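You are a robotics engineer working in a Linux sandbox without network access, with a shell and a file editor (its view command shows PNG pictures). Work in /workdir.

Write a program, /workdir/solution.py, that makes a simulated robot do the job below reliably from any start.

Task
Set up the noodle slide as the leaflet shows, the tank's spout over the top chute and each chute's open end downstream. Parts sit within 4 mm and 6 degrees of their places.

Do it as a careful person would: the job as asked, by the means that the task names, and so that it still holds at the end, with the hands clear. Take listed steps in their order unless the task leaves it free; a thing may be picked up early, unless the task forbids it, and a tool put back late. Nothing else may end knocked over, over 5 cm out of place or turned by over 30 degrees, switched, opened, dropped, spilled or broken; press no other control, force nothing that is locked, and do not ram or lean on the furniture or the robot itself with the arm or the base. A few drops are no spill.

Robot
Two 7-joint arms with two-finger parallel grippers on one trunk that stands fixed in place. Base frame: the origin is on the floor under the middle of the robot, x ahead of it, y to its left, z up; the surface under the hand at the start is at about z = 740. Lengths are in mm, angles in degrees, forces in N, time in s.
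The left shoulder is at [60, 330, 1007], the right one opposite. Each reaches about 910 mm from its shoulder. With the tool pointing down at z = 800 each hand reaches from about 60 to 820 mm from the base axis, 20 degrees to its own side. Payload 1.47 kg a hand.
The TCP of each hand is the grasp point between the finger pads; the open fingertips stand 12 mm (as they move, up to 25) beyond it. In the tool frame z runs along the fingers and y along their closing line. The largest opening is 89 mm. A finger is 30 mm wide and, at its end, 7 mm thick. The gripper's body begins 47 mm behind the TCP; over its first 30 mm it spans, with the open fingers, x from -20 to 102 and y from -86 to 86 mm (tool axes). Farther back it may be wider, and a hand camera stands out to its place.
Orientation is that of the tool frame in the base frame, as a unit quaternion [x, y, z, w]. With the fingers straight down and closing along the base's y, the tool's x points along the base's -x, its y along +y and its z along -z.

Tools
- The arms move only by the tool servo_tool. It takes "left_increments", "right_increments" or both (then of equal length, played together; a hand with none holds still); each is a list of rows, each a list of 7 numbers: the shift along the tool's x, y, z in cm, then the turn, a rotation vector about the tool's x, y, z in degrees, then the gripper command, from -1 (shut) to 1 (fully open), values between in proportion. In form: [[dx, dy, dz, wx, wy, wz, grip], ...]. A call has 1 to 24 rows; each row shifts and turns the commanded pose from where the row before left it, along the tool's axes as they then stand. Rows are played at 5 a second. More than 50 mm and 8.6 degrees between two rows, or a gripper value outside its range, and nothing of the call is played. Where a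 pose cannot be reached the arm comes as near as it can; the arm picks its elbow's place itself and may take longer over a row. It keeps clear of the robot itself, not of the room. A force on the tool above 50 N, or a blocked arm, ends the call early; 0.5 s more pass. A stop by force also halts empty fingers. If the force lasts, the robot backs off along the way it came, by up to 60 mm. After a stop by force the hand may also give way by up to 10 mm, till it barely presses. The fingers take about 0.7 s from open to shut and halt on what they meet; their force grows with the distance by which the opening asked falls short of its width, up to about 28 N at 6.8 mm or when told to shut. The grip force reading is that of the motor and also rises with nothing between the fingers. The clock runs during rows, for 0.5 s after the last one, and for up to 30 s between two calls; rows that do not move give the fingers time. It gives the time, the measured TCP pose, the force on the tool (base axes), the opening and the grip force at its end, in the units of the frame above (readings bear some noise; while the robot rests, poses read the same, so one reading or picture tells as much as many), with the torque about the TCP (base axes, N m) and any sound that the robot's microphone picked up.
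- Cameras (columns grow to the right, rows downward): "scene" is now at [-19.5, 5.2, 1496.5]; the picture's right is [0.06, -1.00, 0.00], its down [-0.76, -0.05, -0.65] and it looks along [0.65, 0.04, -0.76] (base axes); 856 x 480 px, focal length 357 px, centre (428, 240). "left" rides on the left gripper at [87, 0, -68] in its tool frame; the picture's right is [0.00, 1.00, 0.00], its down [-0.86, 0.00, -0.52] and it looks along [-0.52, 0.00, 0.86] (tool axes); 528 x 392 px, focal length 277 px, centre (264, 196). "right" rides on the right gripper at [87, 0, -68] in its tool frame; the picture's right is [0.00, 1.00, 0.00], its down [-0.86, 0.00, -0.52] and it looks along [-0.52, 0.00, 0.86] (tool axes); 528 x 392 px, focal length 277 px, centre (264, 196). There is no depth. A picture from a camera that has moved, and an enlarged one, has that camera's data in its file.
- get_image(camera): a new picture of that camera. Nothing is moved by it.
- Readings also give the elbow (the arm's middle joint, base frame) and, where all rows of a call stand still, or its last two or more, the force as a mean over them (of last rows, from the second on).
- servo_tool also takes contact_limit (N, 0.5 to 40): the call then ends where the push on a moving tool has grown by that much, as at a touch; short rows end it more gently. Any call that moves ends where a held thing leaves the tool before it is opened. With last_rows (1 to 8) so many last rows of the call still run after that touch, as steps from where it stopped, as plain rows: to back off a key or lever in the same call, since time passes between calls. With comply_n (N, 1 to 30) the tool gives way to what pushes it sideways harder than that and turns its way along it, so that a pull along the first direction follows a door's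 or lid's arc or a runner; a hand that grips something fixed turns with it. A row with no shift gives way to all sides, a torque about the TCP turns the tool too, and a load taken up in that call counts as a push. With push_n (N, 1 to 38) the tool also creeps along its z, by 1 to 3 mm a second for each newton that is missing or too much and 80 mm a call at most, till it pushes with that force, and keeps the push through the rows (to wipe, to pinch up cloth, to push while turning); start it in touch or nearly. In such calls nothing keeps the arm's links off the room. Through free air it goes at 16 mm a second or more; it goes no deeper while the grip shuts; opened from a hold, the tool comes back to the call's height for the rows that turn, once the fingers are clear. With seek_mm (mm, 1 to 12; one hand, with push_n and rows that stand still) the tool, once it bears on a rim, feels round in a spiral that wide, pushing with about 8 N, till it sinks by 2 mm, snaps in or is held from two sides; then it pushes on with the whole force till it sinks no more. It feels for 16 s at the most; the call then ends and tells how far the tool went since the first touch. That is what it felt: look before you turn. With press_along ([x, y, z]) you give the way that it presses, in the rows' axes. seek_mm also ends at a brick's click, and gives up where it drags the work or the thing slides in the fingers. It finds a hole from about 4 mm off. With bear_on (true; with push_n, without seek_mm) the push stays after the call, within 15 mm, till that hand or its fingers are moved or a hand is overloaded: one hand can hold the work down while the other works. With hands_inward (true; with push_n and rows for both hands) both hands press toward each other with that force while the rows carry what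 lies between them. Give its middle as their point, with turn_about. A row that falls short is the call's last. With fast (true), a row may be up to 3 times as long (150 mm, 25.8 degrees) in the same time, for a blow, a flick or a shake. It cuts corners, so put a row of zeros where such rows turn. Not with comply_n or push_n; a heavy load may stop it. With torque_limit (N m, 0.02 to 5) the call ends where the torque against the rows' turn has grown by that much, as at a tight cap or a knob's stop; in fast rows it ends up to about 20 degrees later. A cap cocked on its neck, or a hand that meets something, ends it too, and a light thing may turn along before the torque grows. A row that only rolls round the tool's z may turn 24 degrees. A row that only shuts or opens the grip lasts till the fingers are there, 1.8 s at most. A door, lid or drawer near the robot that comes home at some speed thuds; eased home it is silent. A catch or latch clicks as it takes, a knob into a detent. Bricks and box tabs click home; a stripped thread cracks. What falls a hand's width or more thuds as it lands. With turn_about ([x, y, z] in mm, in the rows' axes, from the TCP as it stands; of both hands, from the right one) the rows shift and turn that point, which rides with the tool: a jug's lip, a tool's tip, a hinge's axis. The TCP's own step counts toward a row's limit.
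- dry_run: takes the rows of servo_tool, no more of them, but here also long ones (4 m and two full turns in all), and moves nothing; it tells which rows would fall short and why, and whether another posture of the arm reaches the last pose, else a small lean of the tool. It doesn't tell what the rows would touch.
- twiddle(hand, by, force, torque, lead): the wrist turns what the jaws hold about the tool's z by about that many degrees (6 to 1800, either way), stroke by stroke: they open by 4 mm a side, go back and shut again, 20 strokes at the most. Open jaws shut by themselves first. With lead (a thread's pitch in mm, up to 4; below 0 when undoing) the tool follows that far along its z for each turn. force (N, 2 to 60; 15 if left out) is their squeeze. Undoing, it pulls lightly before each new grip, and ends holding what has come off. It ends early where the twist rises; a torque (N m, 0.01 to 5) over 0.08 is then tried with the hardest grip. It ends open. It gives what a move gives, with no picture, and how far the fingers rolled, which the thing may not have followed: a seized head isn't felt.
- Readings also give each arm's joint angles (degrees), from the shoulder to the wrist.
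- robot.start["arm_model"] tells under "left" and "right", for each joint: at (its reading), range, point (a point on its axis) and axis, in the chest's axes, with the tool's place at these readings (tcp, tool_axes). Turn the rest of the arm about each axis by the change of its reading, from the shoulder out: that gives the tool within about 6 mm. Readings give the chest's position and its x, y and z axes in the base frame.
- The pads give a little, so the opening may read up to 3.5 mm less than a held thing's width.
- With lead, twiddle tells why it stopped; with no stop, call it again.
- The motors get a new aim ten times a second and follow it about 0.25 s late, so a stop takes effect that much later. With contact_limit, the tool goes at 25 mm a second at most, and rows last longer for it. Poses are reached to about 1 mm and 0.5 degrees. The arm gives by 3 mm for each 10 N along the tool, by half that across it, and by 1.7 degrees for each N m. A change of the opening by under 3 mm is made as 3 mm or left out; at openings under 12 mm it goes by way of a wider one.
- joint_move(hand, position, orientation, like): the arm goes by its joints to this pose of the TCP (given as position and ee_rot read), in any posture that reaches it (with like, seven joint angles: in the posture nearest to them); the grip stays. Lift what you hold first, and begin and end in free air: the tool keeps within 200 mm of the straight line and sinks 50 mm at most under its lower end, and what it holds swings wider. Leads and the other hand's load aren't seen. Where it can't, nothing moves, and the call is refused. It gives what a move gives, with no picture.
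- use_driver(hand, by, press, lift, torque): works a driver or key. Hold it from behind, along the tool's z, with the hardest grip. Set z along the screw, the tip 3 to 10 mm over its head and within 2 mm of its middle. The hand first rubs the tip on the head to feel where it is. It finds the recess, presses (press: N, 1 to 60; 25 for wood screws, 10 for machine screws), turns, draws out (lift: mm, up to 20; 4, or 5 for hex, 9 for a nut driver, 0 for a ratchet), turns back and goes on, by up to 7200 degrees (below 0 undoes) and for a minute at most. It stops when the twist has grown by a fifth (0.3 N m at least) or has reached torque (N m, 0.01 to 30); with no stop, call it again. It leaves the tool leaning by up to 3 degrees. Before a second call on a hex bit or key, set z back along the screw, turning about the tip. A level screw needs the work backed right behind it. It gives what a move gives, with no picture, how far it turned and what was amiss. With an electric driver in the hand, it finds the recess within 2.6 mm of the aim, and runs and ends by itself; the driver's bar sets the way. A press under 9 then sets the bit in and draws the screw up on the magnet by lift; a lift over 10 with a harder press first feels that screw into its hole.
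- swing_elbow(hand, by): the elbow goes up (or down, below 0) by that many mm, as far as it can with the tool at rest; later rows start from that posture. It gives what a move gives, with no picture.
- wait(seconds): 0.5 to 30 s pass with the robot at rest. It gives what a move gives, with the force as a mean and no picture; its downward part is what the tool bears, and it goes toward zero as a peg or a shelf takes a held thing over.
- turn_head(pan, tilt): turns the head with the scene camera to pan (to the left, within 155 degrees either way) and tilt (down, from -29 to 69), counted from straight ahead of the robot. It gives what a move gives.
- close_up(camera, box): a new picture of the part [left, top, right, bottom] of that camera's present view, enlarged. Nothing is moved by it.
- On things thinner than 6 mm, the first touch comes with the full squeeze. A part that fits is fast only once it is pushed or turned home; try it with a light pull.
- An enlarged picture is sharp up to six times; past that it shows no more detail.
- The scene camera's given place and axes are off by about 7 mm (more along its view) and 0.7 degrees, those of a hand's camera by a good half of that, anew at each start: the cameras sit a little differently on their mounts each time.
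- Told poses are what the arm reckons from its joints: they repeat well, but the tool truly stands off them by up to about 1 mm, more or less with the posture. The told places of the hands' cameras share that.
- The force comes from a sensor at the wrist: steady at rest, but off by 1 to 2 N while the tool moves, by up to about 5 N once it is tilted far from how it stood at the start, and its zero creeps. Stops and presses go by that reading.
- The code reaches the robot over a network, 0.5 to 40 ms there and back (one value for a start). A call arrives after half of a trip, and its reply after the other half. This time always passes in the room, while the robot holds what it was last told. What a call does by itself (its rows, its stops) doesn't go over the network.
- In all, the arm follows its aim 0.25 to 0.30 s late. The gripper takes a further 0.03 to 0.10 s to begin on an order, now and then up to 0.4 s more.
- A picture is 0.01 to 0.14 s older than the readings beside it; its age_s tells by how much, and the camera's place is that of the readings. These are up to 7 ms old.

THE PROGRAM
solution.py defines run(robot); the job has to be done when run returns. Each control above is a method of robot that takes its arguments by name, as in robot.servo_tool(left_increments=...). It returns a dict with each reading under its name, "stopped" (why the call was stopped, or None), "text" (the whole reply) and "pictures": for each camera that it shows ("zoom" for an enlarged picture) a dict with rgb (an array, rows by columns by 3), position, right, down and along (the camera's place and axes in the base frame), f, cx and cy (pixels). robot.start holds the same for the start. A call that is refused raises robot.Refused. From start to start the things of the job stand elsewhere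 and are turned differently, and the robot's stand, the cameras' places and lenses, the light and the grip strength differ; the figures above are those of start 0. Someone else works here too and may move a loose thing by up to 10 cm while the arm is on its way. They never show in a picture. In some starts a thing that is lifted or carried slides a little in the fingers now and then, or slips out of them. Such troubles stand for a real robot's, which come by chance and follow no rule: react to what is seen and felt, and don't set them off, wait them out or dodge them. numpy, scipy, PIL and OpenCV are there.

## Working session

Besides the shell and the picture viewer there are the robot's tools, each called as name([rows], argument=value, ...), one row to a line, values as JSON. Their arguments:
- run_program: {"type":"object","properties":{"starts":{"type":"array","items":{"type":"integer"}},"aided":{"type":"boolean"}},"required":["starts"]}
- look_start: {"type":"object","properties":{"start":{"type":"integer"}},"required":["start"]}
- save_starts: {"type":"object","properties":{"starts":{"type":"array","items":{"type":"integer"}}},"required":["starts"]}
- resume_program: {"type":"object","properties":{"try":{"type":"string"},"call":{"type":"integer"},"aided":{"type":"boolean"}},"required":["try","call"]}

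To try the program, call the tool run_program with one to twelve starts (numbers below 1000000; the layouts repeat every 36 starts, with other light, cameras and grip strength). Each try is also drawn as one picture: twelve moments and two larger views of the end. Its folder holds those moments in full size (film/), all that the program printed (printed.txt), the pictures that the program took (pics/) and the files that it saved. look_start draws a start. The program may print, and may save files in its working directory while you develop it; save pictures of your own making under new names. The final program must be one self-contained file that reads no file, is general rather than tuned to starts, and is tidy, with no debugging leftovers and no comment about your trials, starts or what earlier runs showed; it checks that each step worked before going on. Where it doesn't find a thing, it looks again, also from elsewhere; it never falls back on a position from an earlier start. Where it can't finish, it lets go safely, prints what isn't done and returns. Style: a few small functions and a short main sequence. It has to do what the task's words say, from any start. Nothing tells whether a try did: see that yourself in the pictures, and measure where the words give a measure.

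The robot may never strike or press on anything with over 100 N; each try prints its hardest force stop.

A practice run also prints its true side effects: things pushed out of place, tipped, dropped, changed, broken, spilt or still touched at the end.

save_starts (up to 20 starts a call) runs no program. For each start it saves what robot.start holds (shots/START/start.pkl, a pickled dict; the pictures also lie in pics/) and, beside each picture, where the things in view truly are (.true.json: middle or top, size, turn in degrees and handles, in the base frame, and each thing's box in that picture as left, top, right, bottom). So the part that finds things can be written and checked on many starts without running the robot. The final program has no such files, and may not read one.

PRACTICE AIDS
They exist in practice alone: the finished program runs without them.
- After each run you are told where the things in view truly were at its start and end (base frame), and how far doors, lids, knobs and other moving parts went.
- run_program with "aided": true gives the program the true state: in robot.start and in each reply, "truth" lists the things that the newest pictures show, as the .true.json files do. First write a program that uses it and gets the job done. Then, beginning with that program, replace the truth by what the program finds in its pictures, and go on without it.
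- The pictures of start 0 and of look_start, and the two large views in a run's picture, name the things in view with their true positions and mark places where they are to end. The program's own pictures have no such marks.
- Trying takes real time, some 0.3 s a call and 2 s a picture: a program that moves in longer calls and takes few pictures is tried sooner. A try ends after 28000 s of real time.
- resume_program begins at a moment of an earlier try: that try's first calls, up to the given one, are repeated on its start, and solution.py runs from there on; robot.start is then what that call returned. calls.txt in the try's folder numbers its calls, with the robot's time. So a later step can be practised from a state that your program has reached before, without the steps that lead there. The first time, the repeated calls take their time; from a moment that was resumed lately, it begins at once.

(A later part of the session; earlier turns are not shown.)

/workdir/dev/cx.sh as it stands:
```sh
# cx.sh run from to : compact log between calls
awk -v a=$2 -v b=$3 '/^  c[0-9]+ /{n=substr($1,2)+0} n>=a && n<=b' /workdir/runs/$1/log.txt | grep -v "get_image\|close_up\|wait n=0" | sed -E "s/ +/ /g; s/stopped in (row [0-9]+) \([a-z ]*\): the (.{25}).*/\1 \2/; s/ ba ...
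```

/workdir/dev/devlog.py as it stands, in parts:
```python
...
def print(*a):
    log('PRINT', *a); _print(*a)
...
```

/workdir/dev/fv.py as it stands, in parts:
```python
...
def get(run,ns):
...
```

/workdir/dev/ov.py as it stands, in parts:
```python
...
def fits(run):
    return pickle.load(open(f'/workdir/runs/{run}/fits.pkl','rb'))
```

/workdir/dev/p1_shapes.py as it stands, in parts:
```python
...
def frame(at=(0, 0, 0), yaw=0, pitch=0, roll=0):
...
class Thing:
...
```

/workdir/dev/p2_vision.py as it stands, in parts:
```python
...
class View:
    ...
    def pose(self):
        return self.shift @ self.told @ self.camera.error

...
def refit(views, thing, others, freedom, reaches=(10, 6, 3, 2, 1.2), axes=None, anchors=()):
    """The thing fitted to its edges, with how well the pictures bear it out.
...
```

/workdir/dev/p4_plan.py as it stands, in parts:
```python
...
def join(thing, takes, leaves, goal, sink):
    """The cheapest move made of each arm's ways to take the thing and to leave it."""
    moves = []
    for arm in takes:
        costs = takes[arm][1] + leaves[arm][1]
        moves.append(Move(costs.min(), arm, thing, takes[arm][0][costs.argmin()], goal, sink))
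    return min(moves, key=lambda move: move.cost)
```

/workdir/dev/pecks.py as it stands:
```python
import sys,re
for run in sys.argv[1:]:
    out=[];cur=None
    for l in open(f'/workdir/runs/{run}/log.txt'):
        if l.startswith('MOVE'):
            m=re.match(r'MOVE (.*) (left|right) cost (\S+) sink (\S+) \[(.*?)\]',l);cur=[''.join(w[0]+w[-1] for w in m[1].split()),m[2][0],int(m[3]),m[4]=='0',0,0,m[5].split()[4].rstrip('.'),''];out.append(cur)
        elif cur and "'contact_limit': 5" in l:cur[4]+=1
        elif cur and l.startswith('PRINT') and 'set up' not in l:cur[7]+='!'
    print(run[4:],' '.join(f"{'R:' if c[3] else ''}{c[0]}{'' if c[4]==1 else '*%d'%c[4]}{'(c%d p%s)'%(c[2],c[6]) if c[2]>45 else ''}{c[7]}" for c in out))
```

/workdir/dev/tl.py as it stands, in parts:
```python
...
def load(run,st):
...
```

```bash
cd /workdir/dev; cat p2_vision.py
```

```text
# ---------------------------------------------------------------- pictures

class View:
    """One picture, its camera's pose and the spheres of the robot that may stand in its way."""

    def __init__(self, picture, camera, balls=np.zeros((0, 4))):
        self.camera, self.balls = camera, balls
        self.focal, self.centre = picture["f"], np.array([picture["cx"], picture["cy"]]) - 0.5
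        self.told = frame(picture["position"])
        self.told[:3, :3] = Rotation.from_matrix(np.c_[picture["right"], picture["down"], picture["along"]]).as_matrix()
        rgb = picture["rgb"].astype(np.float32)
        self.rgb = cv2.GaussianBlur(rgb * camera.gains ** (1 - (rgb / 255) ** 2), (0, 0), 0.8)
        self.shift = np.eye(4)
        self.size = np.array(self.rgb.shape[1::-1])
        self.light = 1.0  # less where the hand shades the thing of interest

    @cached_property
    def likeness(self):
        return colour_likeness(self.rgb, self.light)

    @property
    def pose(self):
        return self.shift @ self.told @ self.camera.error

    def project(self, points, pose=None):
        pose = self.pose if pose is None else pose
        local = (points - pose[:3, 3].astype(points.dtype)) @ pose[:3, :3].astype(points.dtype)
        return local[..., :2] * (self.focal / np.maximum(local[..., 2:], 1)) + self.centre.astype(points.dtype)

    def pixels(self, points):
        """The row and column of each point, and whether it lies in the picture."""
        uv = self.project(points)
        inside = (uv[..., 0] > 3) & (uv[..., 1] > 3) & (uv[..., 0] < self.size[0] - 4) & (uv[..., 1] < self.size[1] - 4)
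        uv = ((uv + 0.5) * inside[..., None]).astype(np.int32)
        return uv[..., 1], uv[..., 0], inside

    def without(self, things):
        """The same picture with the colours of these things dimmed, so that they are not found again."""
        view, mask = copy(self), np.ones(self.rgb.shape[:2], np.float32)
        for thing in things:
            outline = np.clip(self.project(apply(thing.pose, thing.kind.skin)), -3000, 3000)
            cv2.fillConvexPoly(mask, cv2.convexHull(np.int32(outline + 0.5)), 0.2)
        view.likeness = self.likeness * mask
        return view

    def shows(self, points, room):
        """Which points lie in the picture with neither a thing nor the robot before them."""
        eye, shown = self.pose[:3, 3], self.pixels(points)[2]
        if shown.any():
            points, balls = points[shown], self.balls[norm(self.balls[:, :3] - eye, axis=1) > self.balls[:, 3] + 15]
            to_ball = balls[:, None, :3] - points
            along = (to_ball * unit(eye - points)).sum(2)
            behind_robot = ((along > 0) & ((to_ball ** 2).sum(2) - along ** 2 < balls[:, 3:] ** 2)).any(0)
            shown[shown] = ~behind_robot & ~room.hides(points, eye)
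        return shown


@dataclass(eq=False)
class Camera:
    name: str
    slack: tuple  # how far one of its pictures may be shifted and turned from where it is told to be
    gains: np.ndarray = field(default_factory=lambda: np.ones(3, np.float32))
    error: np.ndarray = field(default_factory=lambda: np.eye(4))

    def balance(self, picture):
        """Sets the colour gains so that the table is grey."""
        view = View(picture, self)
        table = np.array(list(product(range(350, 900, 10), range(-600, 700, 10), [TABLE])))
        rows, columns, inside = view.pixels(table)
        colours = view.rgb[rows[inside], columns[inside]] + 1
        grey = colours[(colours.max(1) < 1.5 * colours.min(1)) & (colours.mean(1) > 25) & (colours.mean(1) < 140)]
        if len(grey) > 100:
            self.gains = self.gains / np.median(grey / grey.mean(1, keepdims=True), axis=0)


def colour_likeness(rgb, light):
    """For each of the COLOURS, how well each pixel fits it, from 0 to 1."""
    logs = np.log(rgb + 4)
    features = logs[..., 0] - logs[..., 1], logs[..., 2] - logs[..., 1], np.log(rgb.mean(2) + 4)
    maps = []
    for red, blue, (dimmest, brightest) in COLOURS.values():
        ranges = red, blue, np.log([dimmest * light + 4, brightest + 4]).tolist()
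        miss = sum(np.maximum(np.maximum(low - f, f - high), 0) / slack
                   for f, (low, high), slack in zip(features, ranges, (0.12, 0.2, 0.5)))
        maps.append(np.maximum(1 - miss, 0))
    return np.array(maps)


# ---------------------------------------------------------------- finding things

def grid(half_x, half_y, step, at=(0, 0, 0)):
    xs, ys = (np.arange(-(half // step), half // step + 1) * step for half in (half_x, half_y))
    return np.array(list(product(xs, ys, [0])), np.float32) + np.float32(at)


def thinned(rows, count):
    return rows[np.linspace(0, len(rows) - 1, min(count, len(rows))).astype(int)].astype(np.float32)


def colour_score(view, marks, shifts):
    """For each shift of the spots, the share of those facing the camera that have their colour."""
    rows, columns, inside = view.pixels(marks[:, :3] + shifts[:, None])
    seen = inside & (unit(view.pose[:3, 3] - shifts) @ marks[:, 3:6].T > 0.2)
    hits = view.likeness[marks[:, 6].astype(int), rows, columns] * seen
    return hits.sum(1) / np.maximum(seen.sum(1), max(len(marks) / 10, 3))


def edge_score(view, edges, shifts, gap):
    """For each shift of the edges, how much their two sides differ as they should."""
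    (r0, c0, seen), (r1, c1, also) = (view.pixels(edges[:, :3] + s * edges[:, 6:9] + shifts[:, None]) for s in (gap, -gap))
    step = ((view.rgb[r0, c0] - view.rgb[r1, c1]) * edges[:, 9:]).sum(2)
    return (np.clip(step / 30, -0.5, 1) * (seen & also)).sum(1) / np.maximum((seen & also).sum(1), len(edges) * 0.6 + 0.1)


def rough_scores(view, kind, turn, shifts, gap, spot_count=40):
    """For each shift of the turned thing, how well its colours and, if those fit, its edges do."""
    eye = apply(inv(turn), view.pose[:3, 3] - shifts.mean(0))
    edges = kind.outline(eye, fine=False)
    edges = thinned(moved([edges[~kind.room.hides(edges[:, :3], eye)]], turn, 2), 24 if gap > 4 else 70)
    scores = colour_score(view, thinned(moved([kind.spots], turn, 1), spot_count), shifts) / 2
    scores[scores > 0.22] += edge_score(view, edges, shifts[scores > 0.22], gap)
    return scores


def guesses(view, kind, turns, shifts, count, known=(), gap=5):
    """The poses, each one of the turns at one of the shifts, that fit the picture best; no two alike."""
    span = 1 + int(min(2 * kind.radius, 60) * view.focal / (view.pose[2, 3] - TABLE))
    coloured = cv2.dilate(view.likeness[np.bincount(kind.spots[:, 6].astype(int)).argmax()], np.ones((span, span)))
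    rows, columns, inside = view.pixels(shifts + np.float32(Thing(kind, turns[0]).middle))
    shifts, found = shifts[inside & (coloured[rows, columns] > 0.5)], [np.zeros((0, 5))]
    for number, turn in enumerate(turns if len(shifts) else []):
        scores = rough_scores(view, kind, turn, shifts, gap, 12 if len(shifts) * len(turns) > 50000 else 40)
        found.append(np.c_[scores, shifts, np.full(len(shifts), number)][scores > 0.55])
    found, ways, room, chosen = np.vstack(found), np.array([turn[:3, :3] for turn in turns]), Room(known), []
    while len(found) and len(chosen) < count:
        best = found[found[:, 0].argmax()]
        pose = frame(best[1:4]) @ turns[int(best[4])]
        if view.shows(apply(pose, kind.edges[:, :3]), room).mean() > 0.4:
            chosen.append(pose)
        turned = abs(ways - pose[:3, :3]).max((1, 2))[found[:, 4].astype(int)] > 0.7
        found = found[turned | (norm(found[:, 1:4] - best[1:4], axis=1) > max(20, kind.radius / 3))]
    return chosen


@dataclass
class Match:
    """The edges of a thing that one picture shows, and where it shows them."""
    view: View
    thing: Thing
    edges: np.ndarray
    found: np.ndarray = None
    at: np.ndarray = None
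    normals: np.ndarray = None
    scale: np.ndarray = None
    fits: np.ndarray = None

    def search(self, pose, camera_pose, reach):
        """Looks across each edge, as far as reach (mm), for the steepest step of its colour mix."""
        view, points = self.view, apply(pose, self.edges[:, :3])
        uv = view.project(points, camera_pose)
        along, inward = (view.project(points + self.edges[:, i:i + 3] @ pose[:3, :3].T, camera_pose) - uv for i in (3, 6))
        normals = unit(along[:, ::-1] * (-1, 1))
        self.normals = normals * np.sign((normals * inward).sum(1, keepdims=True))
        self.scale = view.focal / norm(points - camera_pose[:3, 3], axis=1)
        span = max(reach * np.median(self.scale), 2)
        offsets = np.arange(-span - 1.5, span + 1.6, 0.5)
        tracks = [np.float32((uv + aside * along)[:, None] + offsets[:, None] * self.normals[:, None]) for aside in (-1.2, 0, 1.2)]
        colours = np.mean([cv2.remap(view.rgb, track, None, cv2.INTER_LINEAR, borderMode=cv2.BORDER_REPLICATE) for track in tracks], axis=0)
        profile = (colours * self.edges[:, None, 9:]).sum(2)
        slope = profile[:, 4:] - profile[:, :-4]
        before, here, after = slope[:, :-2], slope[:, 1:-1], slope[:, 2:]
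        peaks = np.sqrt(np.maximum(here, 0)) * (here >= before) * (here > after) * np.exp(-(offsets[3:-3] / span) ** 2)
        k = np.arange(len(uv)), peaks.argmax(1)
        fine = 0.25 * (before[k] - after[k]) / np.minimum(before[k] - 2 * here[k] + after[k], -1e-6)
        self.found = (peaks[k] > 0) & (here[k] > 3 + colours.mean((1, 2)) / 40)
        self.at = uv + (offsets[3:-3][k[1]] + np.clip(fine, -0.5, 0.5))[:, None] * self.normals

    def misses(self, pose, camera_pose, glare):
        """In pixels; bright parts look larger than they are by the glare."""
        off = self.view.project(apply(pose, self.edges[:, :3]), camera_pose) - self.at
        return (off * self.normals).sum(1) - glare * np.sign(self.edges[:, 9:].sum(1).round(1))


def matches_for(views, thing, others):
    room, matches = Room([thing, *others]), []
    for view in views:
        edges = thing.kind.outline(apply(inv(thing.pose), view.pose[:3, 3]))
        edges = edges[view.shows(apply(thing.pose, edges[:, :3]), room)]
        if len(edges) >= 6:
            matches.append(Match(view, thing, edges))
    return matches


def solve(matches, place, freedom, reaches):
    """Fits numbers x, each free by about its freedom; place(x, match) gives the thing's and the camera's pose."""
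    freedom = np.r_[freedom, 0.4]
    x, free = np.zeros(len(freedom)), np.flatnonzero(freedom)

    def misses(y):
        return np.concatenate([m.misses(*place(y, m), y[-1]) for m in matches])

    for reach in reaches:
        for match in matches:
            match.search(*place(x, match), reach)
        found, scale = (np.concatenate([getattr(m, name) for m in matches]) for name in ("found", "scale"))
        miss = misses(x)
        slopes = np.array([(misses(x + 0.01 * np.eye(len(x))[i]) - miss) / 0.01 for i in free]).T
        noise, step = np.hypot(0.6, 0.2 * scale), np.zeros(len(free))
        for _ in range(4):
            weight = found / noise ** 2 / (1 + ((miss + slopes @ step) / np.maximum(reach * scale / 3, noise)) ** 2) ** 2
            step = -np.linalg.solve(slopes.T @ (slopes * weight[:, None]) + np.diag(freedom[free] ** -2.0),
                                    slopes.T @ (weight * miss) + x[free] / freedom[free] ** 2)
        x[free] += step
    for m in matches:
        m.fits = m.found & (abs(m.misses(*place(x, m), x[-1])) < 0.6 + 0.6 * m.scale)
    return x[:-1]


def refit(views, thing, others, freedom, reaches=(10, 6, 3, 2, 1.2), axes=None, anchors=()):
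    """The thing fitted to its edges, with how well the pictures bear it out.

    It may shift along and turn about the given axes: by default the base's, through its middle.
    The anchors are things that stand firm and by which the pictures are set right."""
    middle = frame(thing.middle)
    axes = middle if axes is None else axes
    own, local, back = matches_for(views, thing, others), inv(axes) @ thing.pose, inv(middle)
    if not own:
        return Thing(thing.kind, thing.pose, shift=np.eye(4))
    firm = [m for anchor in anchors for m in matches_for(views, anchor, [t for t in (thing, *others) if t is not anchor])]
    cameras = list(dict.fromkeys(view.camera for view in views))

    def shift(x, camera):
        return middle @ nudge(x[6 + 6 * cameras.index(camera):][:6]) @ back

    def fitted_pose(x):
        return shift(x, cameras[0]) @ axes @ nudge(x[:6]) @ local

    def place(x, match):
        return fitted_pose(x) if match.thing is thing else match.thing.pose, shift(x, match.view.camera) @ match.view.pose

    loose = bool(firm) or len({m.view.camera for m in own}) > 1
    x = solve(own + firm, place, np.r_[freedom, np.ravel([camera.slack for camera in cameras]) * loose], reaches)
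    fits = np.concatenate([m.fits for m in own])
    fitted = Thing(thing.kind, fitted_pose(x), fits.mean(), len(fits), shift=shift(x, cameras[0]))
    fitted.colours = colours_seen(views, fitted, others)
    return fitted


def colours_seen(views, thing, others):
    """For each of the thing's colours that is in sight, how well its spots have it."""
    marks, room, seen = moved([thing.kind.spots], thing.pose, 1), Room([thing, *others]), {}
    for view in views:
        rows, columns, _ = view.pixels(marks[:, :3])
        facing = (marks[:, 3:6] * unit(view.pose[:3, 3] - marks[:, :3])).sum(1) > 0.25
        for i in np.flatnonzero(view.shows(marks[:, :3], room) & facing):
            seen.setdefault(marks[i, 6], []).append(view.likeness[int(marks[i, 6]), rows[i], columns[i]])
    return [np.mean(values) for values in seen.values() if len(values) > 2]
```

```bash
cd /workdir/dev; cat devlog.py; cat fv.py; cat t24.py; grep -n "def chute" -A32 p1_shapes.py; grep -h "measure_load .* chute\|follow_thing .* chute\|transfer .* chute" ../runs/014_start1[789]/log.txt | awk '{print $2,$3,$6,$7,$8}' | sort | awk '{k=$1" "$2; a[k]=a[k]" "$3} END{for(k in a) print k, a[k]}'
```

```text
# ---- development logging (not part of the final program)
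import pickle, time, traceback
np.set_printoptions(precision=2, suppress=True, linewidth=170)
_LOG = open('log.txt', 'w')
_print = print
def log(*a):
    _LOG.write(' '.join(map(str, a)) + '\n'); _LOG.flush()
def print(*a):
    log('PRINT', *a); _print(*a)
class Spy:
    def __init__(s, robot):
        s._r = robot; s.start = robot.start; s.Refused = robot.Refused; s.calls = []; s.last = robot.start; s.prev = None
    def __getattr__(s, name):
        def call(**k):
            r = getattr(s._r, name)(**k)
            s.calls.append((name, k, r))
            if 'left_position' in r:
                s.last = r
                side = k.get('hand') or ('left' if 'left_increments' in k else 'right')
                rows = k.get(side + '_increments', [])
                log('  c%d t=%.1f %s n=%d %s' % (len(s.calls), r['t'], name[:5], len(rows), side[0]), r[side + '_position'], 'q', np.round(r[side + '_joint angles']).astype(int), 'F', r[side + '_ft_force'], 'w', r[side + '_gripper_width'], {a: b for a, b in k.items() if 'incr' not in a and name == 'servo_tool'} or '', (r['stopped'] or '')[:90], r.get('sound') or '', ('TEXT '+r['text'][:400].replace('\n',' ')) if 'seek_mm' in k else '')
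            else:
                log('  c%d' % len(s.calls), name, k if name != 'dry_run' else r['text'][:300])
            if 'truth' in r:
                cur = {(t['name'], tuple(t['centre']), t['yaw'], t['tilt']) for t in r['truth']}
                if s.prev is not None and cur - s.prev: log('      T', sorted(cur - s.prev))
                s.prev = cur if s.prev is None or len(cur) >= 16 else s.prev | cur
            return r
        return call
import sys
_refit = refit
def refit(views, thing, others, freedom, *a, **k):
    r = _refit(views, thing, others, freedom, *a, **k)
    who = sys._getframe(1).f_code.co_name
    if who == 'fit': who = 'measure_load'
    if who == 'measure_load' and FITS and FITS[-1]['call'] == len(SPY.calls) and r.likeness < FITS[-1]['likeness'] + .04: return r
    if who not in ('search', '<listcomp>', '<genexpr>') and not (who == 'check' and r.likeness > .5 and norm(r.middle - thing.middle) < 2):
        ax = a[1] if len(a) > 1 else frame(thing.middle)
        FITS.append(dict(who=who, call=len(SPY.calls), kind=thing.kind.name, start=thing.pose.copy(), pose=r.pose.copy(), others=[(t.kind.name, t.pose.copy()) for t in others], views=[(v.call, v.shift.copy(), v.camera.name, v.camera.error.copy(), v.balls) for v in views], args=(freedom, a[:2]), likeness=r.likeness))
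        log('    FIT%d' % (len(FITS) - 1), who, thing.kind.name, 'sup %.2f n%d' % (r.support, r.in_sight), np.round(r.colours, 1), 'd', as_six(inv(ax) @ r.pose @ inv(thing.pose) @ ax), 'at', r.pose[:3, 3].round(1), 'tilt %.1f' % tilt(r.pose), 'sh', apply(r.shift, thing.middle).round(1) - thing.middle.round(1))
    return r
_choose = choose
def choose(bench, step):
    global BENCH
    BENCH = bench
    m = _choose(bench, step)
    STATES.append((len(SPY.calls), [(t.kind.name, t.pose) for t in bench.things], {c.name: (c.gains, c.error) for c in [bench.camera] + [a.camera for a in bench.arms.values()]}))
    log('MOVE', m.thing.kind.name, m.arm.side, 'cost %.0f' % m.cost, 'sink', m.sink, m.arm.polar(m.take).round(), m.goal[:3,3].round(1), 'cpu %.0f' % time.process_time())
    return m
STATES = []; FITS = []
_init = View.__init__
def init(self, *a):
    _init(self, *a); self.call = len(SPY.calls)
View.__init__ = init
_run = run
def run(robot):
    global SPY
    SPY = Spy(robot); t0 = time.process_time()
    try:
        _run(SPY)
    except Exception:
        log(traceback.format_exc()); _print(traceback.format_exc()[-1500:])
    finally:
        log('cpu', time.process_time() - t0)
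        pickle.dump(FITS, open('fits.pkl', 'wb'))
        pickle.dump(STATES, open('states.pkl', 'wb'))
        pickle.dump([('start', {}, robot.start)] + SPY.calls, open('log.pkl', 'wb'))
"view logged fits: python3 fv.py run n1 n2 ..."
from t9 import *
def get(run,ns):
    F=pickle.load(open(f'/workdir/runs/{run}/fits.pkl','rb'));L=pickle.load(open(f'/workdir/runs/{run}/log.pkl','rb'))
    S=pickle.load(open(f'/workdir/runs/{run}/states.pkl','rb'));out=[]
    for n in ns:
        f=F[n];vs=[];cams={}
        for call,shift,name,err,balls in f['views']:
            c=cams.setdefault(name,Camera(name,(0.7,.7,.5,0,0,.1) if name=='scene' else (1.5,1.5,1,.2,.2,.2),S[0][2][name][0],err))
            v=View(list(L[call][2]['pictures'].values())[0],c,balls);v.shift=shift;v.call=call;v.truth=L[call][2].get('truth')
            if name!='scene':v.light=.35
            vs.append(v)
        k=KINDS[f['kind']];out.append((f,vs,Thing(k,f['start']),Thing(k,f['pose']),[Thing(KINDS[a],p) for a,p in f['others']]))
    return out
def crop2(v,t,oth,half=None,size=400,dots=True):
    half=half or max(t.kind.radius,t.kind.height/2)*1.25+10
    P=v.project(apply(t.pose,t.kind.skin));P=np.clip(P,0,v.size);c=(P.min(0)+P.max(0))/2;h=max((P.max(0)-P.min(0)).max()/2*1.2,20);K=size/2/h
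    M=np.array([[K,0,size/2-K*c[0]],[0,K,size/2-K*c[1]]]);im=cv2.warpAffine((255*(v.rgb.clip(0,255)/255)**.7).astype(np.uint8),M,(size,size),flags=cv2.INTER_CUBIC)
    if dots:
      for m in matches_for([v],t,oth):
        m.search(t.pose,v.pose,1.2);ok=m.found&(abs(m.misses(t.pose,v.pose,0))<.6+.6*m.scale)
        for p,o in zip(v.project(apply(t.pose,m.edges[:,:3])),ok):cv2.circle(im,tuple(((M@np.r_[p,1])*16).astype(int).tolist()),20,(0,255,255) if o else (255,0,255),-1,cv2.LINE_AA,4)
    return im
if __name__=='__main__':
    ims=[]
    for a in sys.argv[1:]:
        run,ns=a.split(':')
        for f,vs,t0,t1,oth in get(run,map(int,ns.split(','))):
            ims+=[crop2(v,t1,oth) for v in vs if v.pixels(t1.middle[None])[2][0]][:3]
    mont(ims,'/workdir/pics/m.png',4)
"replay of fallen searches: run lo hi kind"
from t9 import *
def case(run,lo,hi,name):
    V,arms,sc,S=load3(run,lo,hi);kind=KINDS[name]
    L0=pickle.load(open(f'/workdir/shots/0/start.pkl','rb'));B=Bench(FakeRobot(L0));B.arms=arms;B.ground=[t.pose[:2,3] for t in things_at(S,S[0][0])]
    B.things=things_at(S,hi+3)
    T={(t['name'],tuple(t['centre']),t['tilt'],t['yaw']) for v in V for t in v.truth or [] if NAMES.get(t['name']) is kind}
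    B.things=[t for t in B.things if t.kind is not kind or (tilt(t.pose)<3 and any(norm(t.middle-c)<6 for _,c,_,_ in T))]
    print(run,name,len(V),'views; truth',[t[1:] for t in T],'missing',B.missing(kind));n=len(B.things);t0=time.time()
    tiles=[v for v in V if v.camera.name=='scene'];hands=[v for v in V if v.camera.name!='scene']
    B.search(kind,tiles+hands[:1],tiles+hands[:1])
    if len(B.things)>n:print('  from tiles')
    B.search(kind,V,hands[1:])
    if len(B.things)>n:print('  standing')
    t1=time.time();B.search(kind,V,V,True)
    for t in B.things[n:]:
        print('  found',t.middle.round(),'tilt %.0f cert %.2f sup %.2f'%(tilt(t.pose),t.certainty,t.support),np.round(t.colours,1),'%.0fs %.0fs'%(t1-t0,time.time()-t1))
        print('  takes',{a.side:ways(a,t,B.others(t))[1].min().round() for a in arms.values()})
        step=[s for s in STEPS if any(p.kind is kind for p in s)][0]
        try:m=choose(B,step);print('  choose',m.thing.kind.name,m.arm.side,round(m.cost),m.sink,m.arm.polar(m.take).round())
        except Trouble as e:print('  ',e)
    return B,V
if __name__=='__main__':
    a=sys.argv[1:];case(a[0],int(a[1]),int(a[2]),a[3])
261:def chute_kind(name, length, foot):
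262-    """The open end is toward +x; the trough's rim falls by four degrees that way."""
263-    rim, end = frame((0, 0, 44.6), pitch=4), length / 2
264-    arc = moved([circle(22, 0, CREAM, n=24)], frame((end, 0, 0), pitch=90), 2)
265-    edges = [line((-end + 2, -16, 0), (-end + 2, 16, 0), (1, 0, 0), BRIGHT, 8),
266-             line((-end + 6.2, -15, 0), (-end + 6.2, 15, 0), (-1, 0, 0), BRIGHT, 8)]
267-    for s in (-1, 1):
268-        edges += [line((-end, s * 22, 0), (end, s * 22, 0), (0, -s, 0), CREAM, 24),
269-                  line((end, s * 19, 0), (end, s * 21, 0), (-1, 0, 0), CREAM, 2),
270-                  line((-end, s * 19, 0), (-end, s * 21, 0), (1, 0, 0), CREAM, 2)]
271-    inner = [line((-end + 10, s * 18, 0), (end, s * 18, 0), (0, s, 0), BRIGHT, 12) for s in (-1, 1)]
272-    marks = [spots("white", list(product(np.linspace(-end + 4, end - 22, 7), (-19.5, 19.5), [0])))]
273-    solids = [box(length, 44, -12, 0, base=rim), box(length, 30, -21, -12, base=rim)]
274-    return Kind(name, solids + [box(24, 36, 0, 25, x) for x in (-foot, foot)], [moved(marks, rim, 1)],
275-                [moved(edges, rim, 2)], [moved([*inner, arc[arc[:, 2] < -6]], rim, 2)], period=360)
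276-
277-
278-def tank_kind():
279-    """The spout is toward +x."""
280-    spout = Solid(frame((42, 0, 26.1), pitch=96), (4.5, 0, 18), True)
281-    marks = [ring("white", 24, 70), belt("green", 26, (8, 35, 60)), spots("yellow", [(x, 0, 34 - x / 10) for x in range(34, 60, 3)])]
282-    return Kind("tank", [tube(26, 0, 70), spout], marks, [circle(26, 70, CREAM)],
283-                [circle(26, 0, GREEN, (0, 1)), circle(22, 70, CREAM, (1, 0))],
284-                [rod(26, (0, 0, 0), (0, 0, 70), GREEN, 10), rod(4.5, (34, 0, 27), (60, 0, 24.2), YELLOW)], 360)
285-
286-
287-HOLES = [("black", -150, 62), ("red", -60, 62), ("red", 80, 62), ("yellow", 135, 53), ("yellow", 135, -17),
288-         ("white", 110, -62), ("white", -30, -62)]
289-BOARD_TOP = 24.0
290-PAIL_RING, CUP_RINGS = (-118, -48), [(-18, 2), (56, 2)]
291-
292-
293-def board_kind():
follow_thing long  0.95 0.96 0.97 0.97 0.98 0.98 1.00 1.00 1.00 1.00 1.00 1.00 1.00
measure_load long  0.63 0.65 0.71 0.75 0.79 0.82 0.85 0.85 0.85 0.86 0.88 0.88 0.90 0.91 0.91 0.91 0.92 0.92
transfer short  0.86 0.92 0.95
transfer long  0.78 0.81 0.84 0.95 0.96 0.97
measure_load short  0.74 0.78 0.79 0.80 0.80 0.81 0.86 0.86 0.88
follow_thing short  0.89 0.91 0.92 0.96 0.99 0.99
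```

```bash
cd /workdir/dev; cat > t28.py <<'E'
from fv import *
run=sys.argv[1]
for f,vs,t0,t1,oth in get(run,map(int,sys.argv[2].split(','))):
    row=[];t=time.time()
    for s in range(-100,101,10):
        r=refit(vs,Thing(t0.kind,t0.pose@frame((s,0,0))),oth,(4,4,2,0.5,1,1.5),(6,4,3,2,1.2))
        row.append('%d:%.2f'%((inv(t0.pose)@r.pose)[0,3],r.likeness))
    print(f['who'],'%.1fs'%(time.time()-t),' '.join(row))
E
python3 t28.py 014_start15 80,81,82,84,88; python3 fv.py 014_start15:80,82,84,88; grep -n "class Thing" -A32 p1_shapes.py
```

```text
follow_thing 0.2s -100:0.25 -87:0.32 -83:0.30 -71:0.30 -58:0.54 -48:0.57 -38:0.67 -29:0.69 -16:0.70 -14:0.72 1:0.71 11:0.73 21:0.62 30:0.62 40:0.62 50:0.67 60:0.71 73:0.81 79:0.81 85:1.00 97:0.74
follow_thing 0.2s -98:0.47 -84:0.50 -74:0.57 -62:0.54 -55:0.61 -43:0.59 -42:0.55 -28:0.60 -18:0.69 -8:0.64 1:0.66 10:0.62 20:0.57 30:0.45 40:0.50 50:0.50 65:0.71 69:0.69 80:0.71 89:0.61 101:0.61
measure_load 0.4s -95:0.25 -85:0.27 -67:0.37 -66:0.33 -54:0.37 -44:0.41 -33:0.47 -22:0.49 -18:0.49 -6:0.46 4:0.53 10:0.57 22:0.55 31:0.54 41:0.62 49:0.61 64:0.74 67:0.71 78:0.82 94:0.77 96:0.63
measure_load 0.5s -102:0.25 -86:0.26 -79:0.26 -66:0.32 -56:0.43 -49:0.44 -41:0.52 -26:0.46 -19:0.47 -10:0.50 -2:0.58 17:0.55 22:0.56 31:0.57 42:0.58 51:0.62 61:0.63 77:0.85 77:0.71 88:0.65 105:0.65
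transfer 0.5s -98:0.28 -89:0.28 -76:0.33 -66:0.41 -60:0.44 -48:0.47 -41:0.46 -29:0.52 -19:0.53 -7:0.62 -4:0.63 13:0.64 19:0.66 30:0.64 42:0.71 49:0.72 57:0.37 76:0.39 83:0.58 86:0.39 98:0.35
332:class Thing:
333-    kind: Kind
334-    pose: np.ndarray
335-    support: float = 0.0  # the share of its edges in sight that were found
336-    in_sight: int = 0  # how many of its edges were in sight
337-    colours: list = field(default_factory=list)
338-    shift: np.ndarray = None  # from where the first picture's camera was thought to be to where it was
339-
340-    @property
341-    def middle(self):
342-        return apply(self.pose, (0, 0, self.kind.height / 2))
343-
344-    @property
345-    def likeness(self):
346-        """From 0 to 1; how well what was in sight fits."""
347-        return self.support * (0.6 + 0.4 * min(np.mean(self.colours or [1]) / 0.6, 1))
348-
349-    @property
350-    def certainty(self):
351-        """From 0 to 1; high only if the edges and all colours were seen."""
352-        unseen = len(set(self.kind.spots[:, 6])) - len(self.colours)
353-        colours = np.minimum(np.array(self.colours) / 0.7, 1)
354-        return self.support * min(self.in_sight / 24, 1) * colours.prod() * 0.4 ** unseen
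```

View /workdir/pics/m.png

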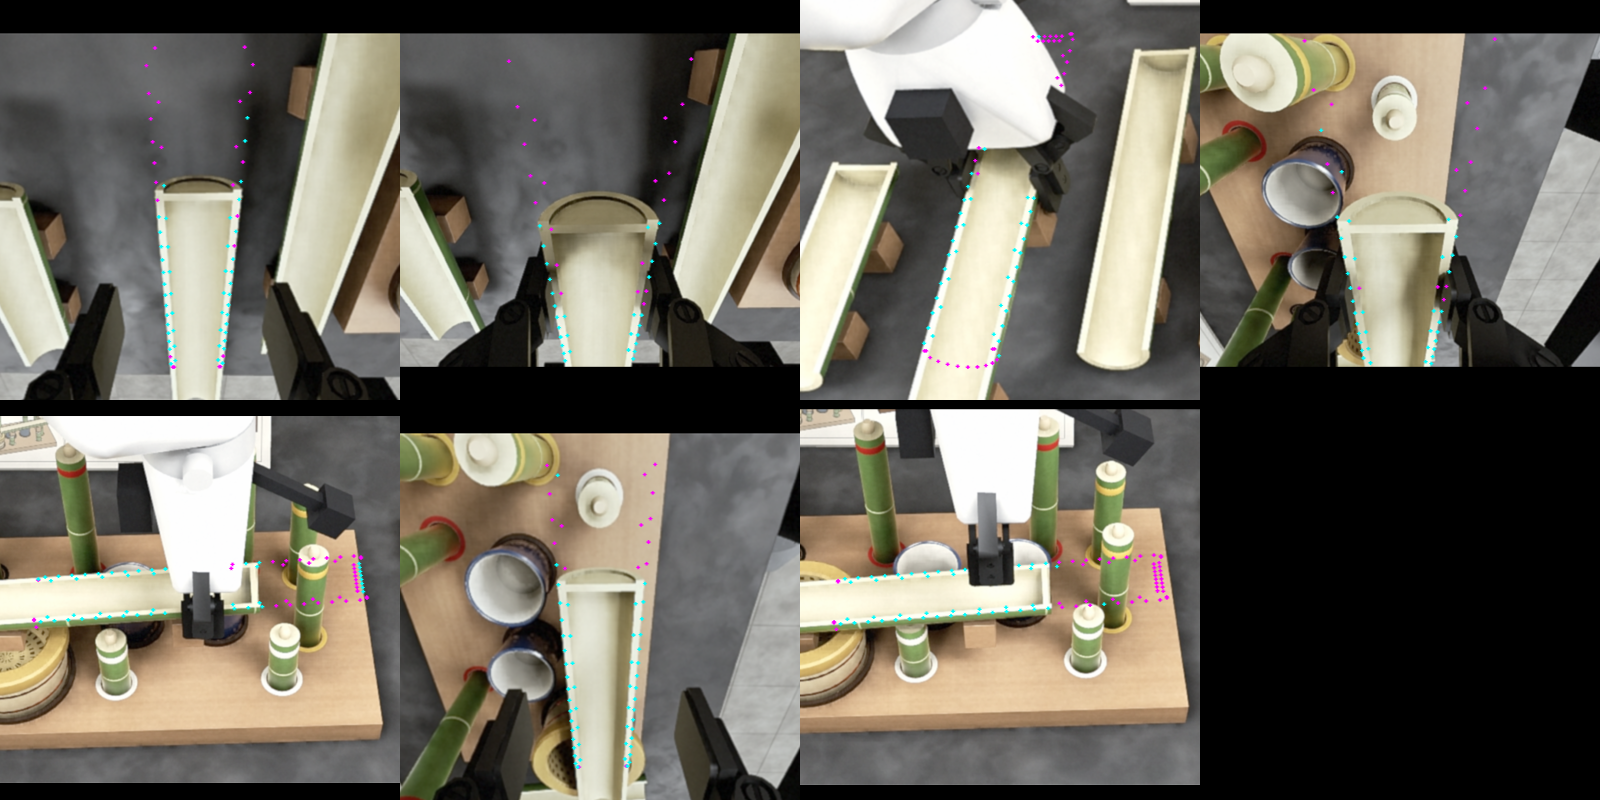

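```bash
cd /workdir/dev; ls ../runs | tr '\n' ' '; cat > t29.py <<'E'
from fv import *
import glob,os
for run in sys.argv[1:]:
    F=pickle.load(open(f'/workdir/runs/{run}/fits.pkl','rb'))
    ns=[n for n,f in enumerate(F) if 'chute' in f['kind']]
    out=[]
    for n,(f,vs,t0,t1,oth) in zip(ns,get(run,ns)):
        fr,a=f['args']
        r0=refit(vs,t1,oth,fr,*a)
        if r0.likeness>0.85: out.append('.');continue
        rs=[(refit(vs,Thing(t0.kind,t1.pose@frame((s,0,0))),oth,fr,*a),s) for s in range(-104,105,8) if abs(s)>8]
        r,s=max(rs,key=lambda r:r[0].likeness)
        out.append(' %d%s%.2f/%.2f@%d '%(n,f['who'][0],r0.likeness,r.likeness,s)+('!!' if r.likeness>r0.likeness+.05 else ''))
    print(run,''.join(out))
E
python3 t29.py 014_start15 014_start17 014_start18 014_start19 $(ls ../runs | grep "^01[23]")
```

```text
002_start1 003_start0 004_start0 005_start0 006_start0 008_start0 008_start1 008_start2 008_start3 008_start4 008_start5 008_start6 008_start7 008_start8 008_start9 009_start0 009_start4 010_start0 010_start1 010_start2 010_start3 010_start4 010_start5 011_start0 011_start1 011_start2 011_start3 011_start5 011_start7 012_start0 012_start10 012_start11 012_start12 012_start13 012_start2 012_start3 012_start4 012_start6 012_start7 012_start8 012_start9 013_start0 013_start1 013_start14 013_start5 013_start6 013_start9 014_start15 014_start16 014_start17 014_start18 014_start19 014_start45 014_start15  80f0.56/1.00@56 !! 81f0.69/0.70@64  82m0.52/0.84@72 !! 83m0.58/0.87@80 !! 84m0.58/0.87@80 !! 85m0.54/0.88@80 !! 86m0.53/0.86@80 !! 87m0.53/0.86@88 !! 88t0.60/0.95@88 !! 89f0.71/0.76@-40  90f0.72/0.76@-24  91m0.55/0.87@88 !! 92m0.55/0.87@88 !! 93m0.55/0.86@88 !! 94m0.54/0.86@88 !! 95m0.54/0.86@96 !! 96m0.56/0.90@96 !! 97t0.57/0.87@88 !! 98f0.40/0.76@104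 !! 99f0.76/0.92@88 !! 100m0.52/0.92@96 !! 101m0.52/0.92@96 !! 102m0.53/0.89@104 !! 103m0.52/0.88@104 !! 104m0.50/0.88@104 !! 105m0.51/0.69@104 !! 106t0.21/0.27@96 !!......... 119m0.68/0.74@-40 !! 120m0.50/0.60@-80 !!... 125c0.20/0.22@-16  135c0.47/0.48@-80 
014_start17 . 101c0.11/0.39@-64 !!......... 111m0.78/0.64@-16  112m0.78/0.60@-16 .... 117m0.65/0.61@-16  118m0.65/0.55@16  119t0.78/0.71@-16 
014_start18 ... 81m0.82/0.69@16  82m0.78/0.64@-24  83t0.85/0.62@16 .. 86m0.82/0.66@16  87m0.83/0.64@-16  88m0.83/0.64@16 .......
014_start19 ........ 83m0.81/0.66@-24  84m0.83/0.66@-16  85m0.82/0.60@-16 ... 89m0.85/0.86@-32  90m0.73/0.68@16  91m0.70/0.70@24  92t0.82/0.69@-16 
012_start0 
012_start10 ........ 81m0.84/0.68@24 .... 86m0.73/0.78@-24  87m0.84/0.77@-24 ..
012_start11 .......... 80m0.85/0.81@-104 .... 85m0.83/0.70@-16  86m0.82/0.68@-16 .
012_start12  71f0.47/0.44@-96 ... 76m0.82/0.74@-24 .... 81m0.74/0.63@16  82m0.75/0.59@16 ......... 92m0.83/0.69@-16  93m0.84/0.76@-24 ..
012_start13 ..... 77f0.82/0.70@16  78f0.82/0.69@-16  79m0.74/0.57@-16  80m0.70/0.57@104  81m0.65/0.69@-16  82m0.68/0.59@-16  83m0.69/0.65@-16  84m0.66/0.60@80  85m0.67/0.62@104  86m0.66/0.59@80  87m0.68/0.59@88  88m0.66/0.61@-16 . 90m0.85/0.63@-16 .. 94m0.71/0.60@-96  95m0.81/0.65@-16  96m0.81/0.68@-16 ...... 103t0.81/0.66@-16 
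012_start2 ........ 78m0.83/0.64@-96  79m0.80/0.64@-16 .... 84m0.84/0.72@16  85m0.85/0.72@16  86t0.83/0.72@-24 
012_start3 ....... 76f0.83/0.69@16  77m0.65/0.60@-16  78m0.67/0.59@16  79m0.66/0.63@16  80m0.64/0.60@24  81m0.64/0.58@16  82m0.62/0.59@16  83m0.63/0.61@16  84m0.64/0.61@16  85m0.64/0.58@24  86m0.63/0.60@16  87m0.83/0.71@16  88m0.83/0.80@16 .. 92m0.77/0.60@-16  93m0.80/0.62@-16  94m0.81/0.64@-16 .... 99m0.70/0.66@16  100m0.73/0.65@16  101t0.76/0.71@-16 
012_start4 ... 72m0.85/0.74@-16  73m0.85/0.76@16 ... 77m0.80/0.61@-16 ...... 84m0.78/0.71@16  85m0.81/0.73@24 .
012_start6 
012_start7 .. 74m0.82/0.74@24  75m0.83/0.74@-16 .... 80m0.68/0.65@-80  81m0.79/0.63@-16  82m0.81/0.65@-16 .......
012_start8 .. 70m0.82/0.72@-32 .... 75f0.81/0.85@16  76m0.76/0.63@16  77m0.72/0.60@96  78m0.71/0.68@-16  79m0.71/0.67@-16  80m0.72/0.63@80  81m0.70/0.65@-16  82m0.70/0.61@88  83m0.72/0.61@80  84m0.75/0.59@96  85m0.82/0.67@-96 .. 88m0.84/0.79@-96 .. 92m0.81/0.52@16 .. 96m0.85/0.56@-32  97m0.81/0.61@16 ... 101m0.83/0.75@24  102m0.82/0.71@16  103m0.81/0.73@-24 .
012_start9 
013_start0 ..... 117m0.82/0.82@16 ...... 124m0.63/0.50@16  125m0.63/0.49@16  126t0.79/0.79@16  127f0.80/0.79@16  128f0.63/0.69@104 !! 129m0.60/0.54@96  130m0.69/0.55@16  131m0.68/0.56@16  132t0.83/0.80@16  133f0.78/0.82@32  134f0.65/0.66@96  135m0.64/0.58@104  136m0.68/0.62@16  137m0.72/0.59@16  138t0.78/0.78@16  139f0.78/0.84@40 !! 140f0.64/0.66@104  141m0.61/0.57@16  142m0.72/0.61@-16  143m0.70/0.61@16  144t0.27/0.33@48 !!
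013_start1 .. 86m0.83/0.72@-24 . 88f0.84/0.88@-32 ...... 95m0.82/0.59@-16  96m0.82/0.68@-16  97m0.84/0.74@-104 ...... 104m0.82/0.71@-16  105m0.84/0.74@-16 .
013_start14 ........ 84m0.84/0.60@-16  85m0.84/0.65@-24  86m0.82/0.60@-24 ...... 100f0.03/0.11@-48 !!.. 103c0.26/0.47@-32 !!. 105c0.27/0.44@-32 !!
013_start5 .. 79m0.83/0.72@16 ......... 96m0.78/0.57@-16  97m0.78/0.58@-104  98t0.29/0.50@40 !!
013_start6 
013_start9 
```

```bash
cd /workdir/dev; python3 pecks.py 014_start17; grep -n "PRINT\|DROP" ../runs/014_start17/log.txt | cut -c1-200; cat moved.py | head -20; python3 moved.py 2>&1 | tail -30
```

```text
start17 pl sr cp cp stpt mmpt mmpt lgpt*0! lgpt stpt(c49 p25) lgpt*9(c51 p38)! lgpt ltpt*0(c57 p55)! ltpt(c70 p55) lgce*0! lgce stce lgce tk ld*0(c92 p38)! R:ld(c87 p-0) ld(c56 p12)
464:DROP long post
471:PRINT dropped long post
777:PRINT the long post does not go into its seat
895:DROP longest post
903:PRINT dropped longest post
991:PRINT stopped in row 8 (left hand): the force on the tool changed by as much as was asked; the commanded pose now lies on the row's line, as far along as the tool got
1237:DROP lid
1242:PRINT dropped lid
1349:PRINT The noodle slide is set up.
"things that moved while not held"
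from tl import *
def run_(run):
    L=pickle.load(open(f'/workdir/runs/{run}/log.pkl','rb'));last=L[0][2];known=[];grip={'left':1,'right':1};busy=-9
    for i,(name,k,r) in enumerate(L):
        if 'left_position' in r:last=r
        for s in grip:
            if k.get(s+'_increments'):grip[s]=k[s+'_increments'][-1][6]
        T=r.get('truth',[]);new=[t for t in T if not any(o[0]==t['name'] and norm(np.subtract(o[1],t['centre']))<5 for o in known)]
        for t in new:
            c=np.array(t['centre']);hands={s:np.array(last[s+'_position']) for s in grip};s=min(hands,key=lambda s:norm(hands[s]-c))
            near=norm((hands[s]-c)[:2])<70 and grip[s]==-1
            old=[o for o in known if o[0]==t['name'] and not any(x['name']==o[0] and norm(np.subtract(o[1],x['centre']))<5 for x in T)]
            o=min(old,key=lambda o:norm(np.subtract(o[1],c)),default=None)
            if o and (near or norm(np.subtract(o[1],c))<130 and len([x for x in known if x[0]==t['name']])>=(2 if t['name'] in('dipping cup','long bamboo chute','short bamboo post','medium bamboo post','long bamboo post') else 1)):
                known.remove(o)
                if not near:print(run,'c%d t%.0f'%(i,last['t']),t['name'],o[1],'->',t['centre'],'tilt',t['tilt'],'hand',s,(hands[s]-o[1]).round(),'g%.1f'%grip[s])
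            known.append((t['name'],t['centre']))
for r in sys.argv[1:]:run_(r)
```

```bash
cd /workdir/dev; show(){ sed -n $2,$3p ../runs/$1/log.txt | grep -v "get_image\|close_up\|wait n=0" | sed -E "s/ +/ /g; s/stopped in (row [0-9]+) \([a-z ]*\): the (.{25}).*/\1 \2/; s/ bamboo//g; s/\.0([,)])/\1/g; s/servo //;s/ q \[[^]]*\]//" | cut -c1-190; }; grep -n MOVE ../runs/014_start17/log.txt | sed -n 10,16p; show 014_start17 625 700; echo; show 014_start17 975 995; echo 'show(){ sed -n $2,$3p /workdir/runs/$1/log.txt | grep -v "get_image\|close_up\|wait n=0" | sed -E "s/ +/ /g; s/stopped in (row [0-9]+) \([a-z ]*\): the (.{25}).*/\1 \2/; s/ bamboo//g; s/\.0([,)])/\1/g; s/servo //;s/ q \[[^]]*\]//" | cut -c1-190; }; show $1 $2 $3' > sx.sh
```

```text
540:MOVE short post right cost 49 sink 18 [  25.  769. -198.    5.   25.    0.] [552.7 191.3 746. ] cpu 49
598:MOVE long post left cost 51 sink 18 [ -37.  804. -105.  -38.   38.    0.] [677.2 218.8 746. ] cpu 53
823:MOVE long post left cost 16 sink 18 [ -10.  736. -112.   -5.   25.    0.] [677.2 218.8 746. ] cpu 58
875:MOVE longest post left cost 57 sink 18 [-39. 841. -64.  -6.  55.   0.] [679.1 308.8 746. ] cpu 59
919:MOVE longest post left cost 70 sink 18 [-40. 841. -64.  25.  55.   0.] [679.1 308.8 746. ] cpu 60
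981:MOVE long chute left cost 19 sink 10.0 [  27.  689. -220.  -55.   -0.    0.] [551.6 121.5 824. ] cpu 62
1006:MOVE long chute left cost 18 sink 10.0 [  29.  615. -220.  120.   -0.    0.] [551.6 121.5 824. ] cpu 70
 c421 t=566.8 n=5 l [672.9, 216.9, 932.0] F [0.5, -0.1, 0.0] w 24.1 
 T [('long post', (678, 217, 864), -18, 0)]
 T [('long post', (678, 217, 863), -18, 0)]
 FIT64 measure_load long post sup 0.78 n202 [0.2 0.8] d [-1.44 -0.96 -0.72 0.31 0.06 0.47] at [679.4 216.9 775.4] tilt 0.5 sh [-1.4 1.3 -0.5]
 c425 t=568.9 n=2 l [671.8, 219.7, 926.4] F [0.3, 0.1, -0.1] w 24.1 
 T [('long post', (676, 219, 858), -18, 1)]
 c426 t=570.7 n=2 l [671.9, 218.5, 925.3] F [0.4, -0.1, 0.0] w 24.1 
 T [('long post', (677, 218, 857), -18, 0)]
 c427 t=571.6 n=2 l [671.9, 218.6, 926.2] F [0.7, 0, 0.1] w 24.1 
 T [('long post', (677, 219, 858), -18, 0)]
 T [('long post', (677, 218, 858), -18, 0)]
 FIT65 measure_load long post sup 0.74 n194 [0.1 0.7] d [-1.91 -1.27 0.23 -0.06 0.34 -0.18] at [678.6 218.4 769.1] tilt 0.5 sh [-1.3 1.2 -0.9]
 c431 t=573.8 n=2 l [672.3, 219.3, 927.6] F [0.4, 0, -0.2] w 24.1 
 T [('long post', (676, 219, 859), -18, 1)]
 c432 t=574.7 n=2 l [671.3, 219.4, 927.5] F [0.5, 0.1, 0.0] w 24.1 
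 T [('long post', (675, 219, 859), -18, 1)]
 c433 t=575.7 n=2 l [672.5, 218.2, 926.1] F [0.4, 0.2, -0.2] w 24.1 
 T [('long post', (676, 218, 858), -18, 1)]
 c434 t=576.6 n=2 l [671.5, 218.7, 927.3] F [0.5, -0.1, -0.2] w 24.1 
 T [('long post', (675, 219, 859), -18, 1)]
 c435 t=578.7 n=14 l [672, 218.8, 919.6] F [0.4, 0.1, 0.7] w 24.1 {'contact_limit': 5} row 8 force on the tool changed
 T [('long post', (676, 219, 851), -18, 2)]
 c436 t=579.4 n=1 l [671.8, 219, 926.8] F [0.4, 0.1, 0.1] w 24.1 
 T [('long post', (675, 219, 859), -18, 2)]
 FIT66 measure_load long post sup 0.67 n196 [0.2 0.8] d [-1.51 -0.74 0.25 0.15 -0.53 0.11] at [676.6 219.5 769.5] tilt 0.4 sh [-1.4 1.1 -0.9]
 c440 t=581.6 n=2 l [671.7, 218.9, 927.8] F [0.5, 0.3, 0.0] w 24.1 
 T [('long post', (676, 219, 860), -18, 1)]
 c441 t=582.6 n=2 l [671.6, 219, 927.5] F [0.2, -0.1, -0.1] w 24.1 
 T [('long post', (676, 218, 859), -17, 1)]
 c442 t=583.5 n=2 l [671.7, 218.7, 926.9] F [0.4, 0.1, -0.2] w 24.1 
 T [('long post', (675, 218, 859), -18, 2)]
 c443 t=584.5 n=2 l [671.5, 218.7, 926.8] F [0.5, 0.1, 0.1] w 24.1 
 T [('long post', (675, 219, 859), -18, 1)]
 c444 t=586.4 n=13 l [671.8, 219, 919.4] F [0.6, 0, 1.0] w 24.1 {'contact_limit': 5} row 7 force on the tool changed
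 T [('long post', (675, 218, 851), -18, 2)]
 c445 t=587.1 n=1 l [671.1, 218.5, 926.7] F [0.1, 0, -0.1] w 24.1 
 T [('long post', (675, 218, 859), -18, 2)]
 FIT67 measure_load long post sup 0.74 n195 [0.2 0.8] d [-1.53 -0.96 1.09 0.23 -0.05 0.33] at [678.7 218.7 768.5] tilt 0.4 sh [-1.4 1.2 -0.6]
 c449 t=589.3 n=2 l [670.9, 219.8, 929.0] F [0.2, 0, 0.2] w 24.1 
 T [('long post', (674, 219, 861), -18, 2)]
 c450 t=590.3 n=2 l [671.2, 218.3, 928.7] F [0.4, 0.1, -0.1] w 24.1 
 T [('long post', (674, 218, 861), -17, 2)]
 c451 t=592.3 n=13 l [671.7, 218, 919.9] F [0.7, -0.1, 0.9] w 24.1 {'contact_limit': 5} row 8 force on the tool changed
 T [('long post', (675, 217, 852), -17, 3)]
 c452 t=593.0 n=1 l [671.1, 217.7, 928.2] F [0.1, -0.1, 0.2] w 24.1 
 T [('long post', (674, 217, 860), -17, 3)]
 FIT68 measure_load long post sup 0.73 n191 [0.1 0.8] d [-2.05 -0.79 0.69 0.38 0.06 0.55] at [678.7 218.2 768.4] tilt 0.5 sh [-1.3 1. -0.7]
 c456 t=595.2 n=2 l [671.4, 218.7, 930.1] F [0.2, -0.1, -0.2] w 24.1 
 T [('long post', (673, 218, 862), -17, 3)]
 c457 t=596.2 n=2 l [670.2, 219.9, 930.0] F [0.2, -0.1, 0.0] w 24.1 
 T [('long post', (672, 218, 862), -17, 4)]
 c458 t=597.1 n=2 l [671.2, 218.3, 929.6] F [0.2, 0.2, 0.2] w 24.1 
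 T [('long post', (673, 217, 861), -17, 3)]
 c459 t=598.1 n=2 l [670, 218.3, 929.6] F [0.4, 0, 0.1] w 24.1 
 T [('long post', (672, 217, 861), -17, 3)]
 c460 t=600.4 n=14 l [672.2, 219.6, 919.7] F [0.4, 0.2, 0.5] w 24.1 {'contact_limit': 5} row 9 force on the tool changed
 T [('long post', (674, 218, 852), -18, 4)]
 c461 t=601.4 n=2 l [671.6, 219.3, 929.6] F [0.2, 0.1, 0.1] w 24.1 
 T [('long post', (673, 218, 862), -18, 4)]
 T [('long post', (673, 218, 861), -18, 4)]

 c632 t=780.4 n=1 l [671.3, 307, 941.5] F [0.7, -0.2, 0.6] w 42.0 
 c633 t=782.7 n=5 l [671.2, 307.4, 1010.3] F [0.8, 0, 0.5] w 42.3 
 FIT98 transfer longest post sup 0.84 n234 [0.8 1. 0.9] d [-0.4 0.39 0.11 0.04 0. 0.06] at [677.8 309.1 746.4] tilt 0.2 sh [-1.8 0.8 -1.2]
MOVE long chute left cost 19 sink 10.0 [ 27. 689. -220. -55. -0. 0.] [551.6 121.5 824. ] cpu 62
 c637 t=784.9 n=1 l [671.3, 307.3, 1010.5] F [0.6, -0.1, 0.6] w 64.1 
 c638 t=785.6 n=1 l [670.8, 307.8, 1030.3] F [0.7, 0, 0.4] w 64.1 
 c639 t=790.1 n=10 l [646.3, 631.7, 1029.3] F [0.3, 0, 0.6] w 64.4 
 c640 t=792.5 n=5 l [670.7, 647.8, 857.5] F [0.5, -0.5, 0.6] w 64.4 
 FIT99 follow_thing long chute sup 1.00 n80 [1.] d [ 1.77 -0.62 0.29 0. 0. 0.02] at [673.6 645.7 740.4] tilt 0.0 sh [0. 0. 0.]
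 c643 t=796.8 n=8 l [674.7, 647, 802.5] F [0.4, 0.1, 1.9] w 64.4 {'contact_limit': 6} row 8 force on the tool changed
 T [('long chute', (596, 632, 766), -30, 0)]
PRINT row 8 force on the tool changed
 c644 t=798.4 n=5 l [673.1, 646.4, 870.3] F [0.1, 0.1, 0.0] w 64.1 
 c647 t=801.6 n=8 l [581.4, 600.4, 1148.9] F [0.2, -0.4, 0.1] w 64.1 
```

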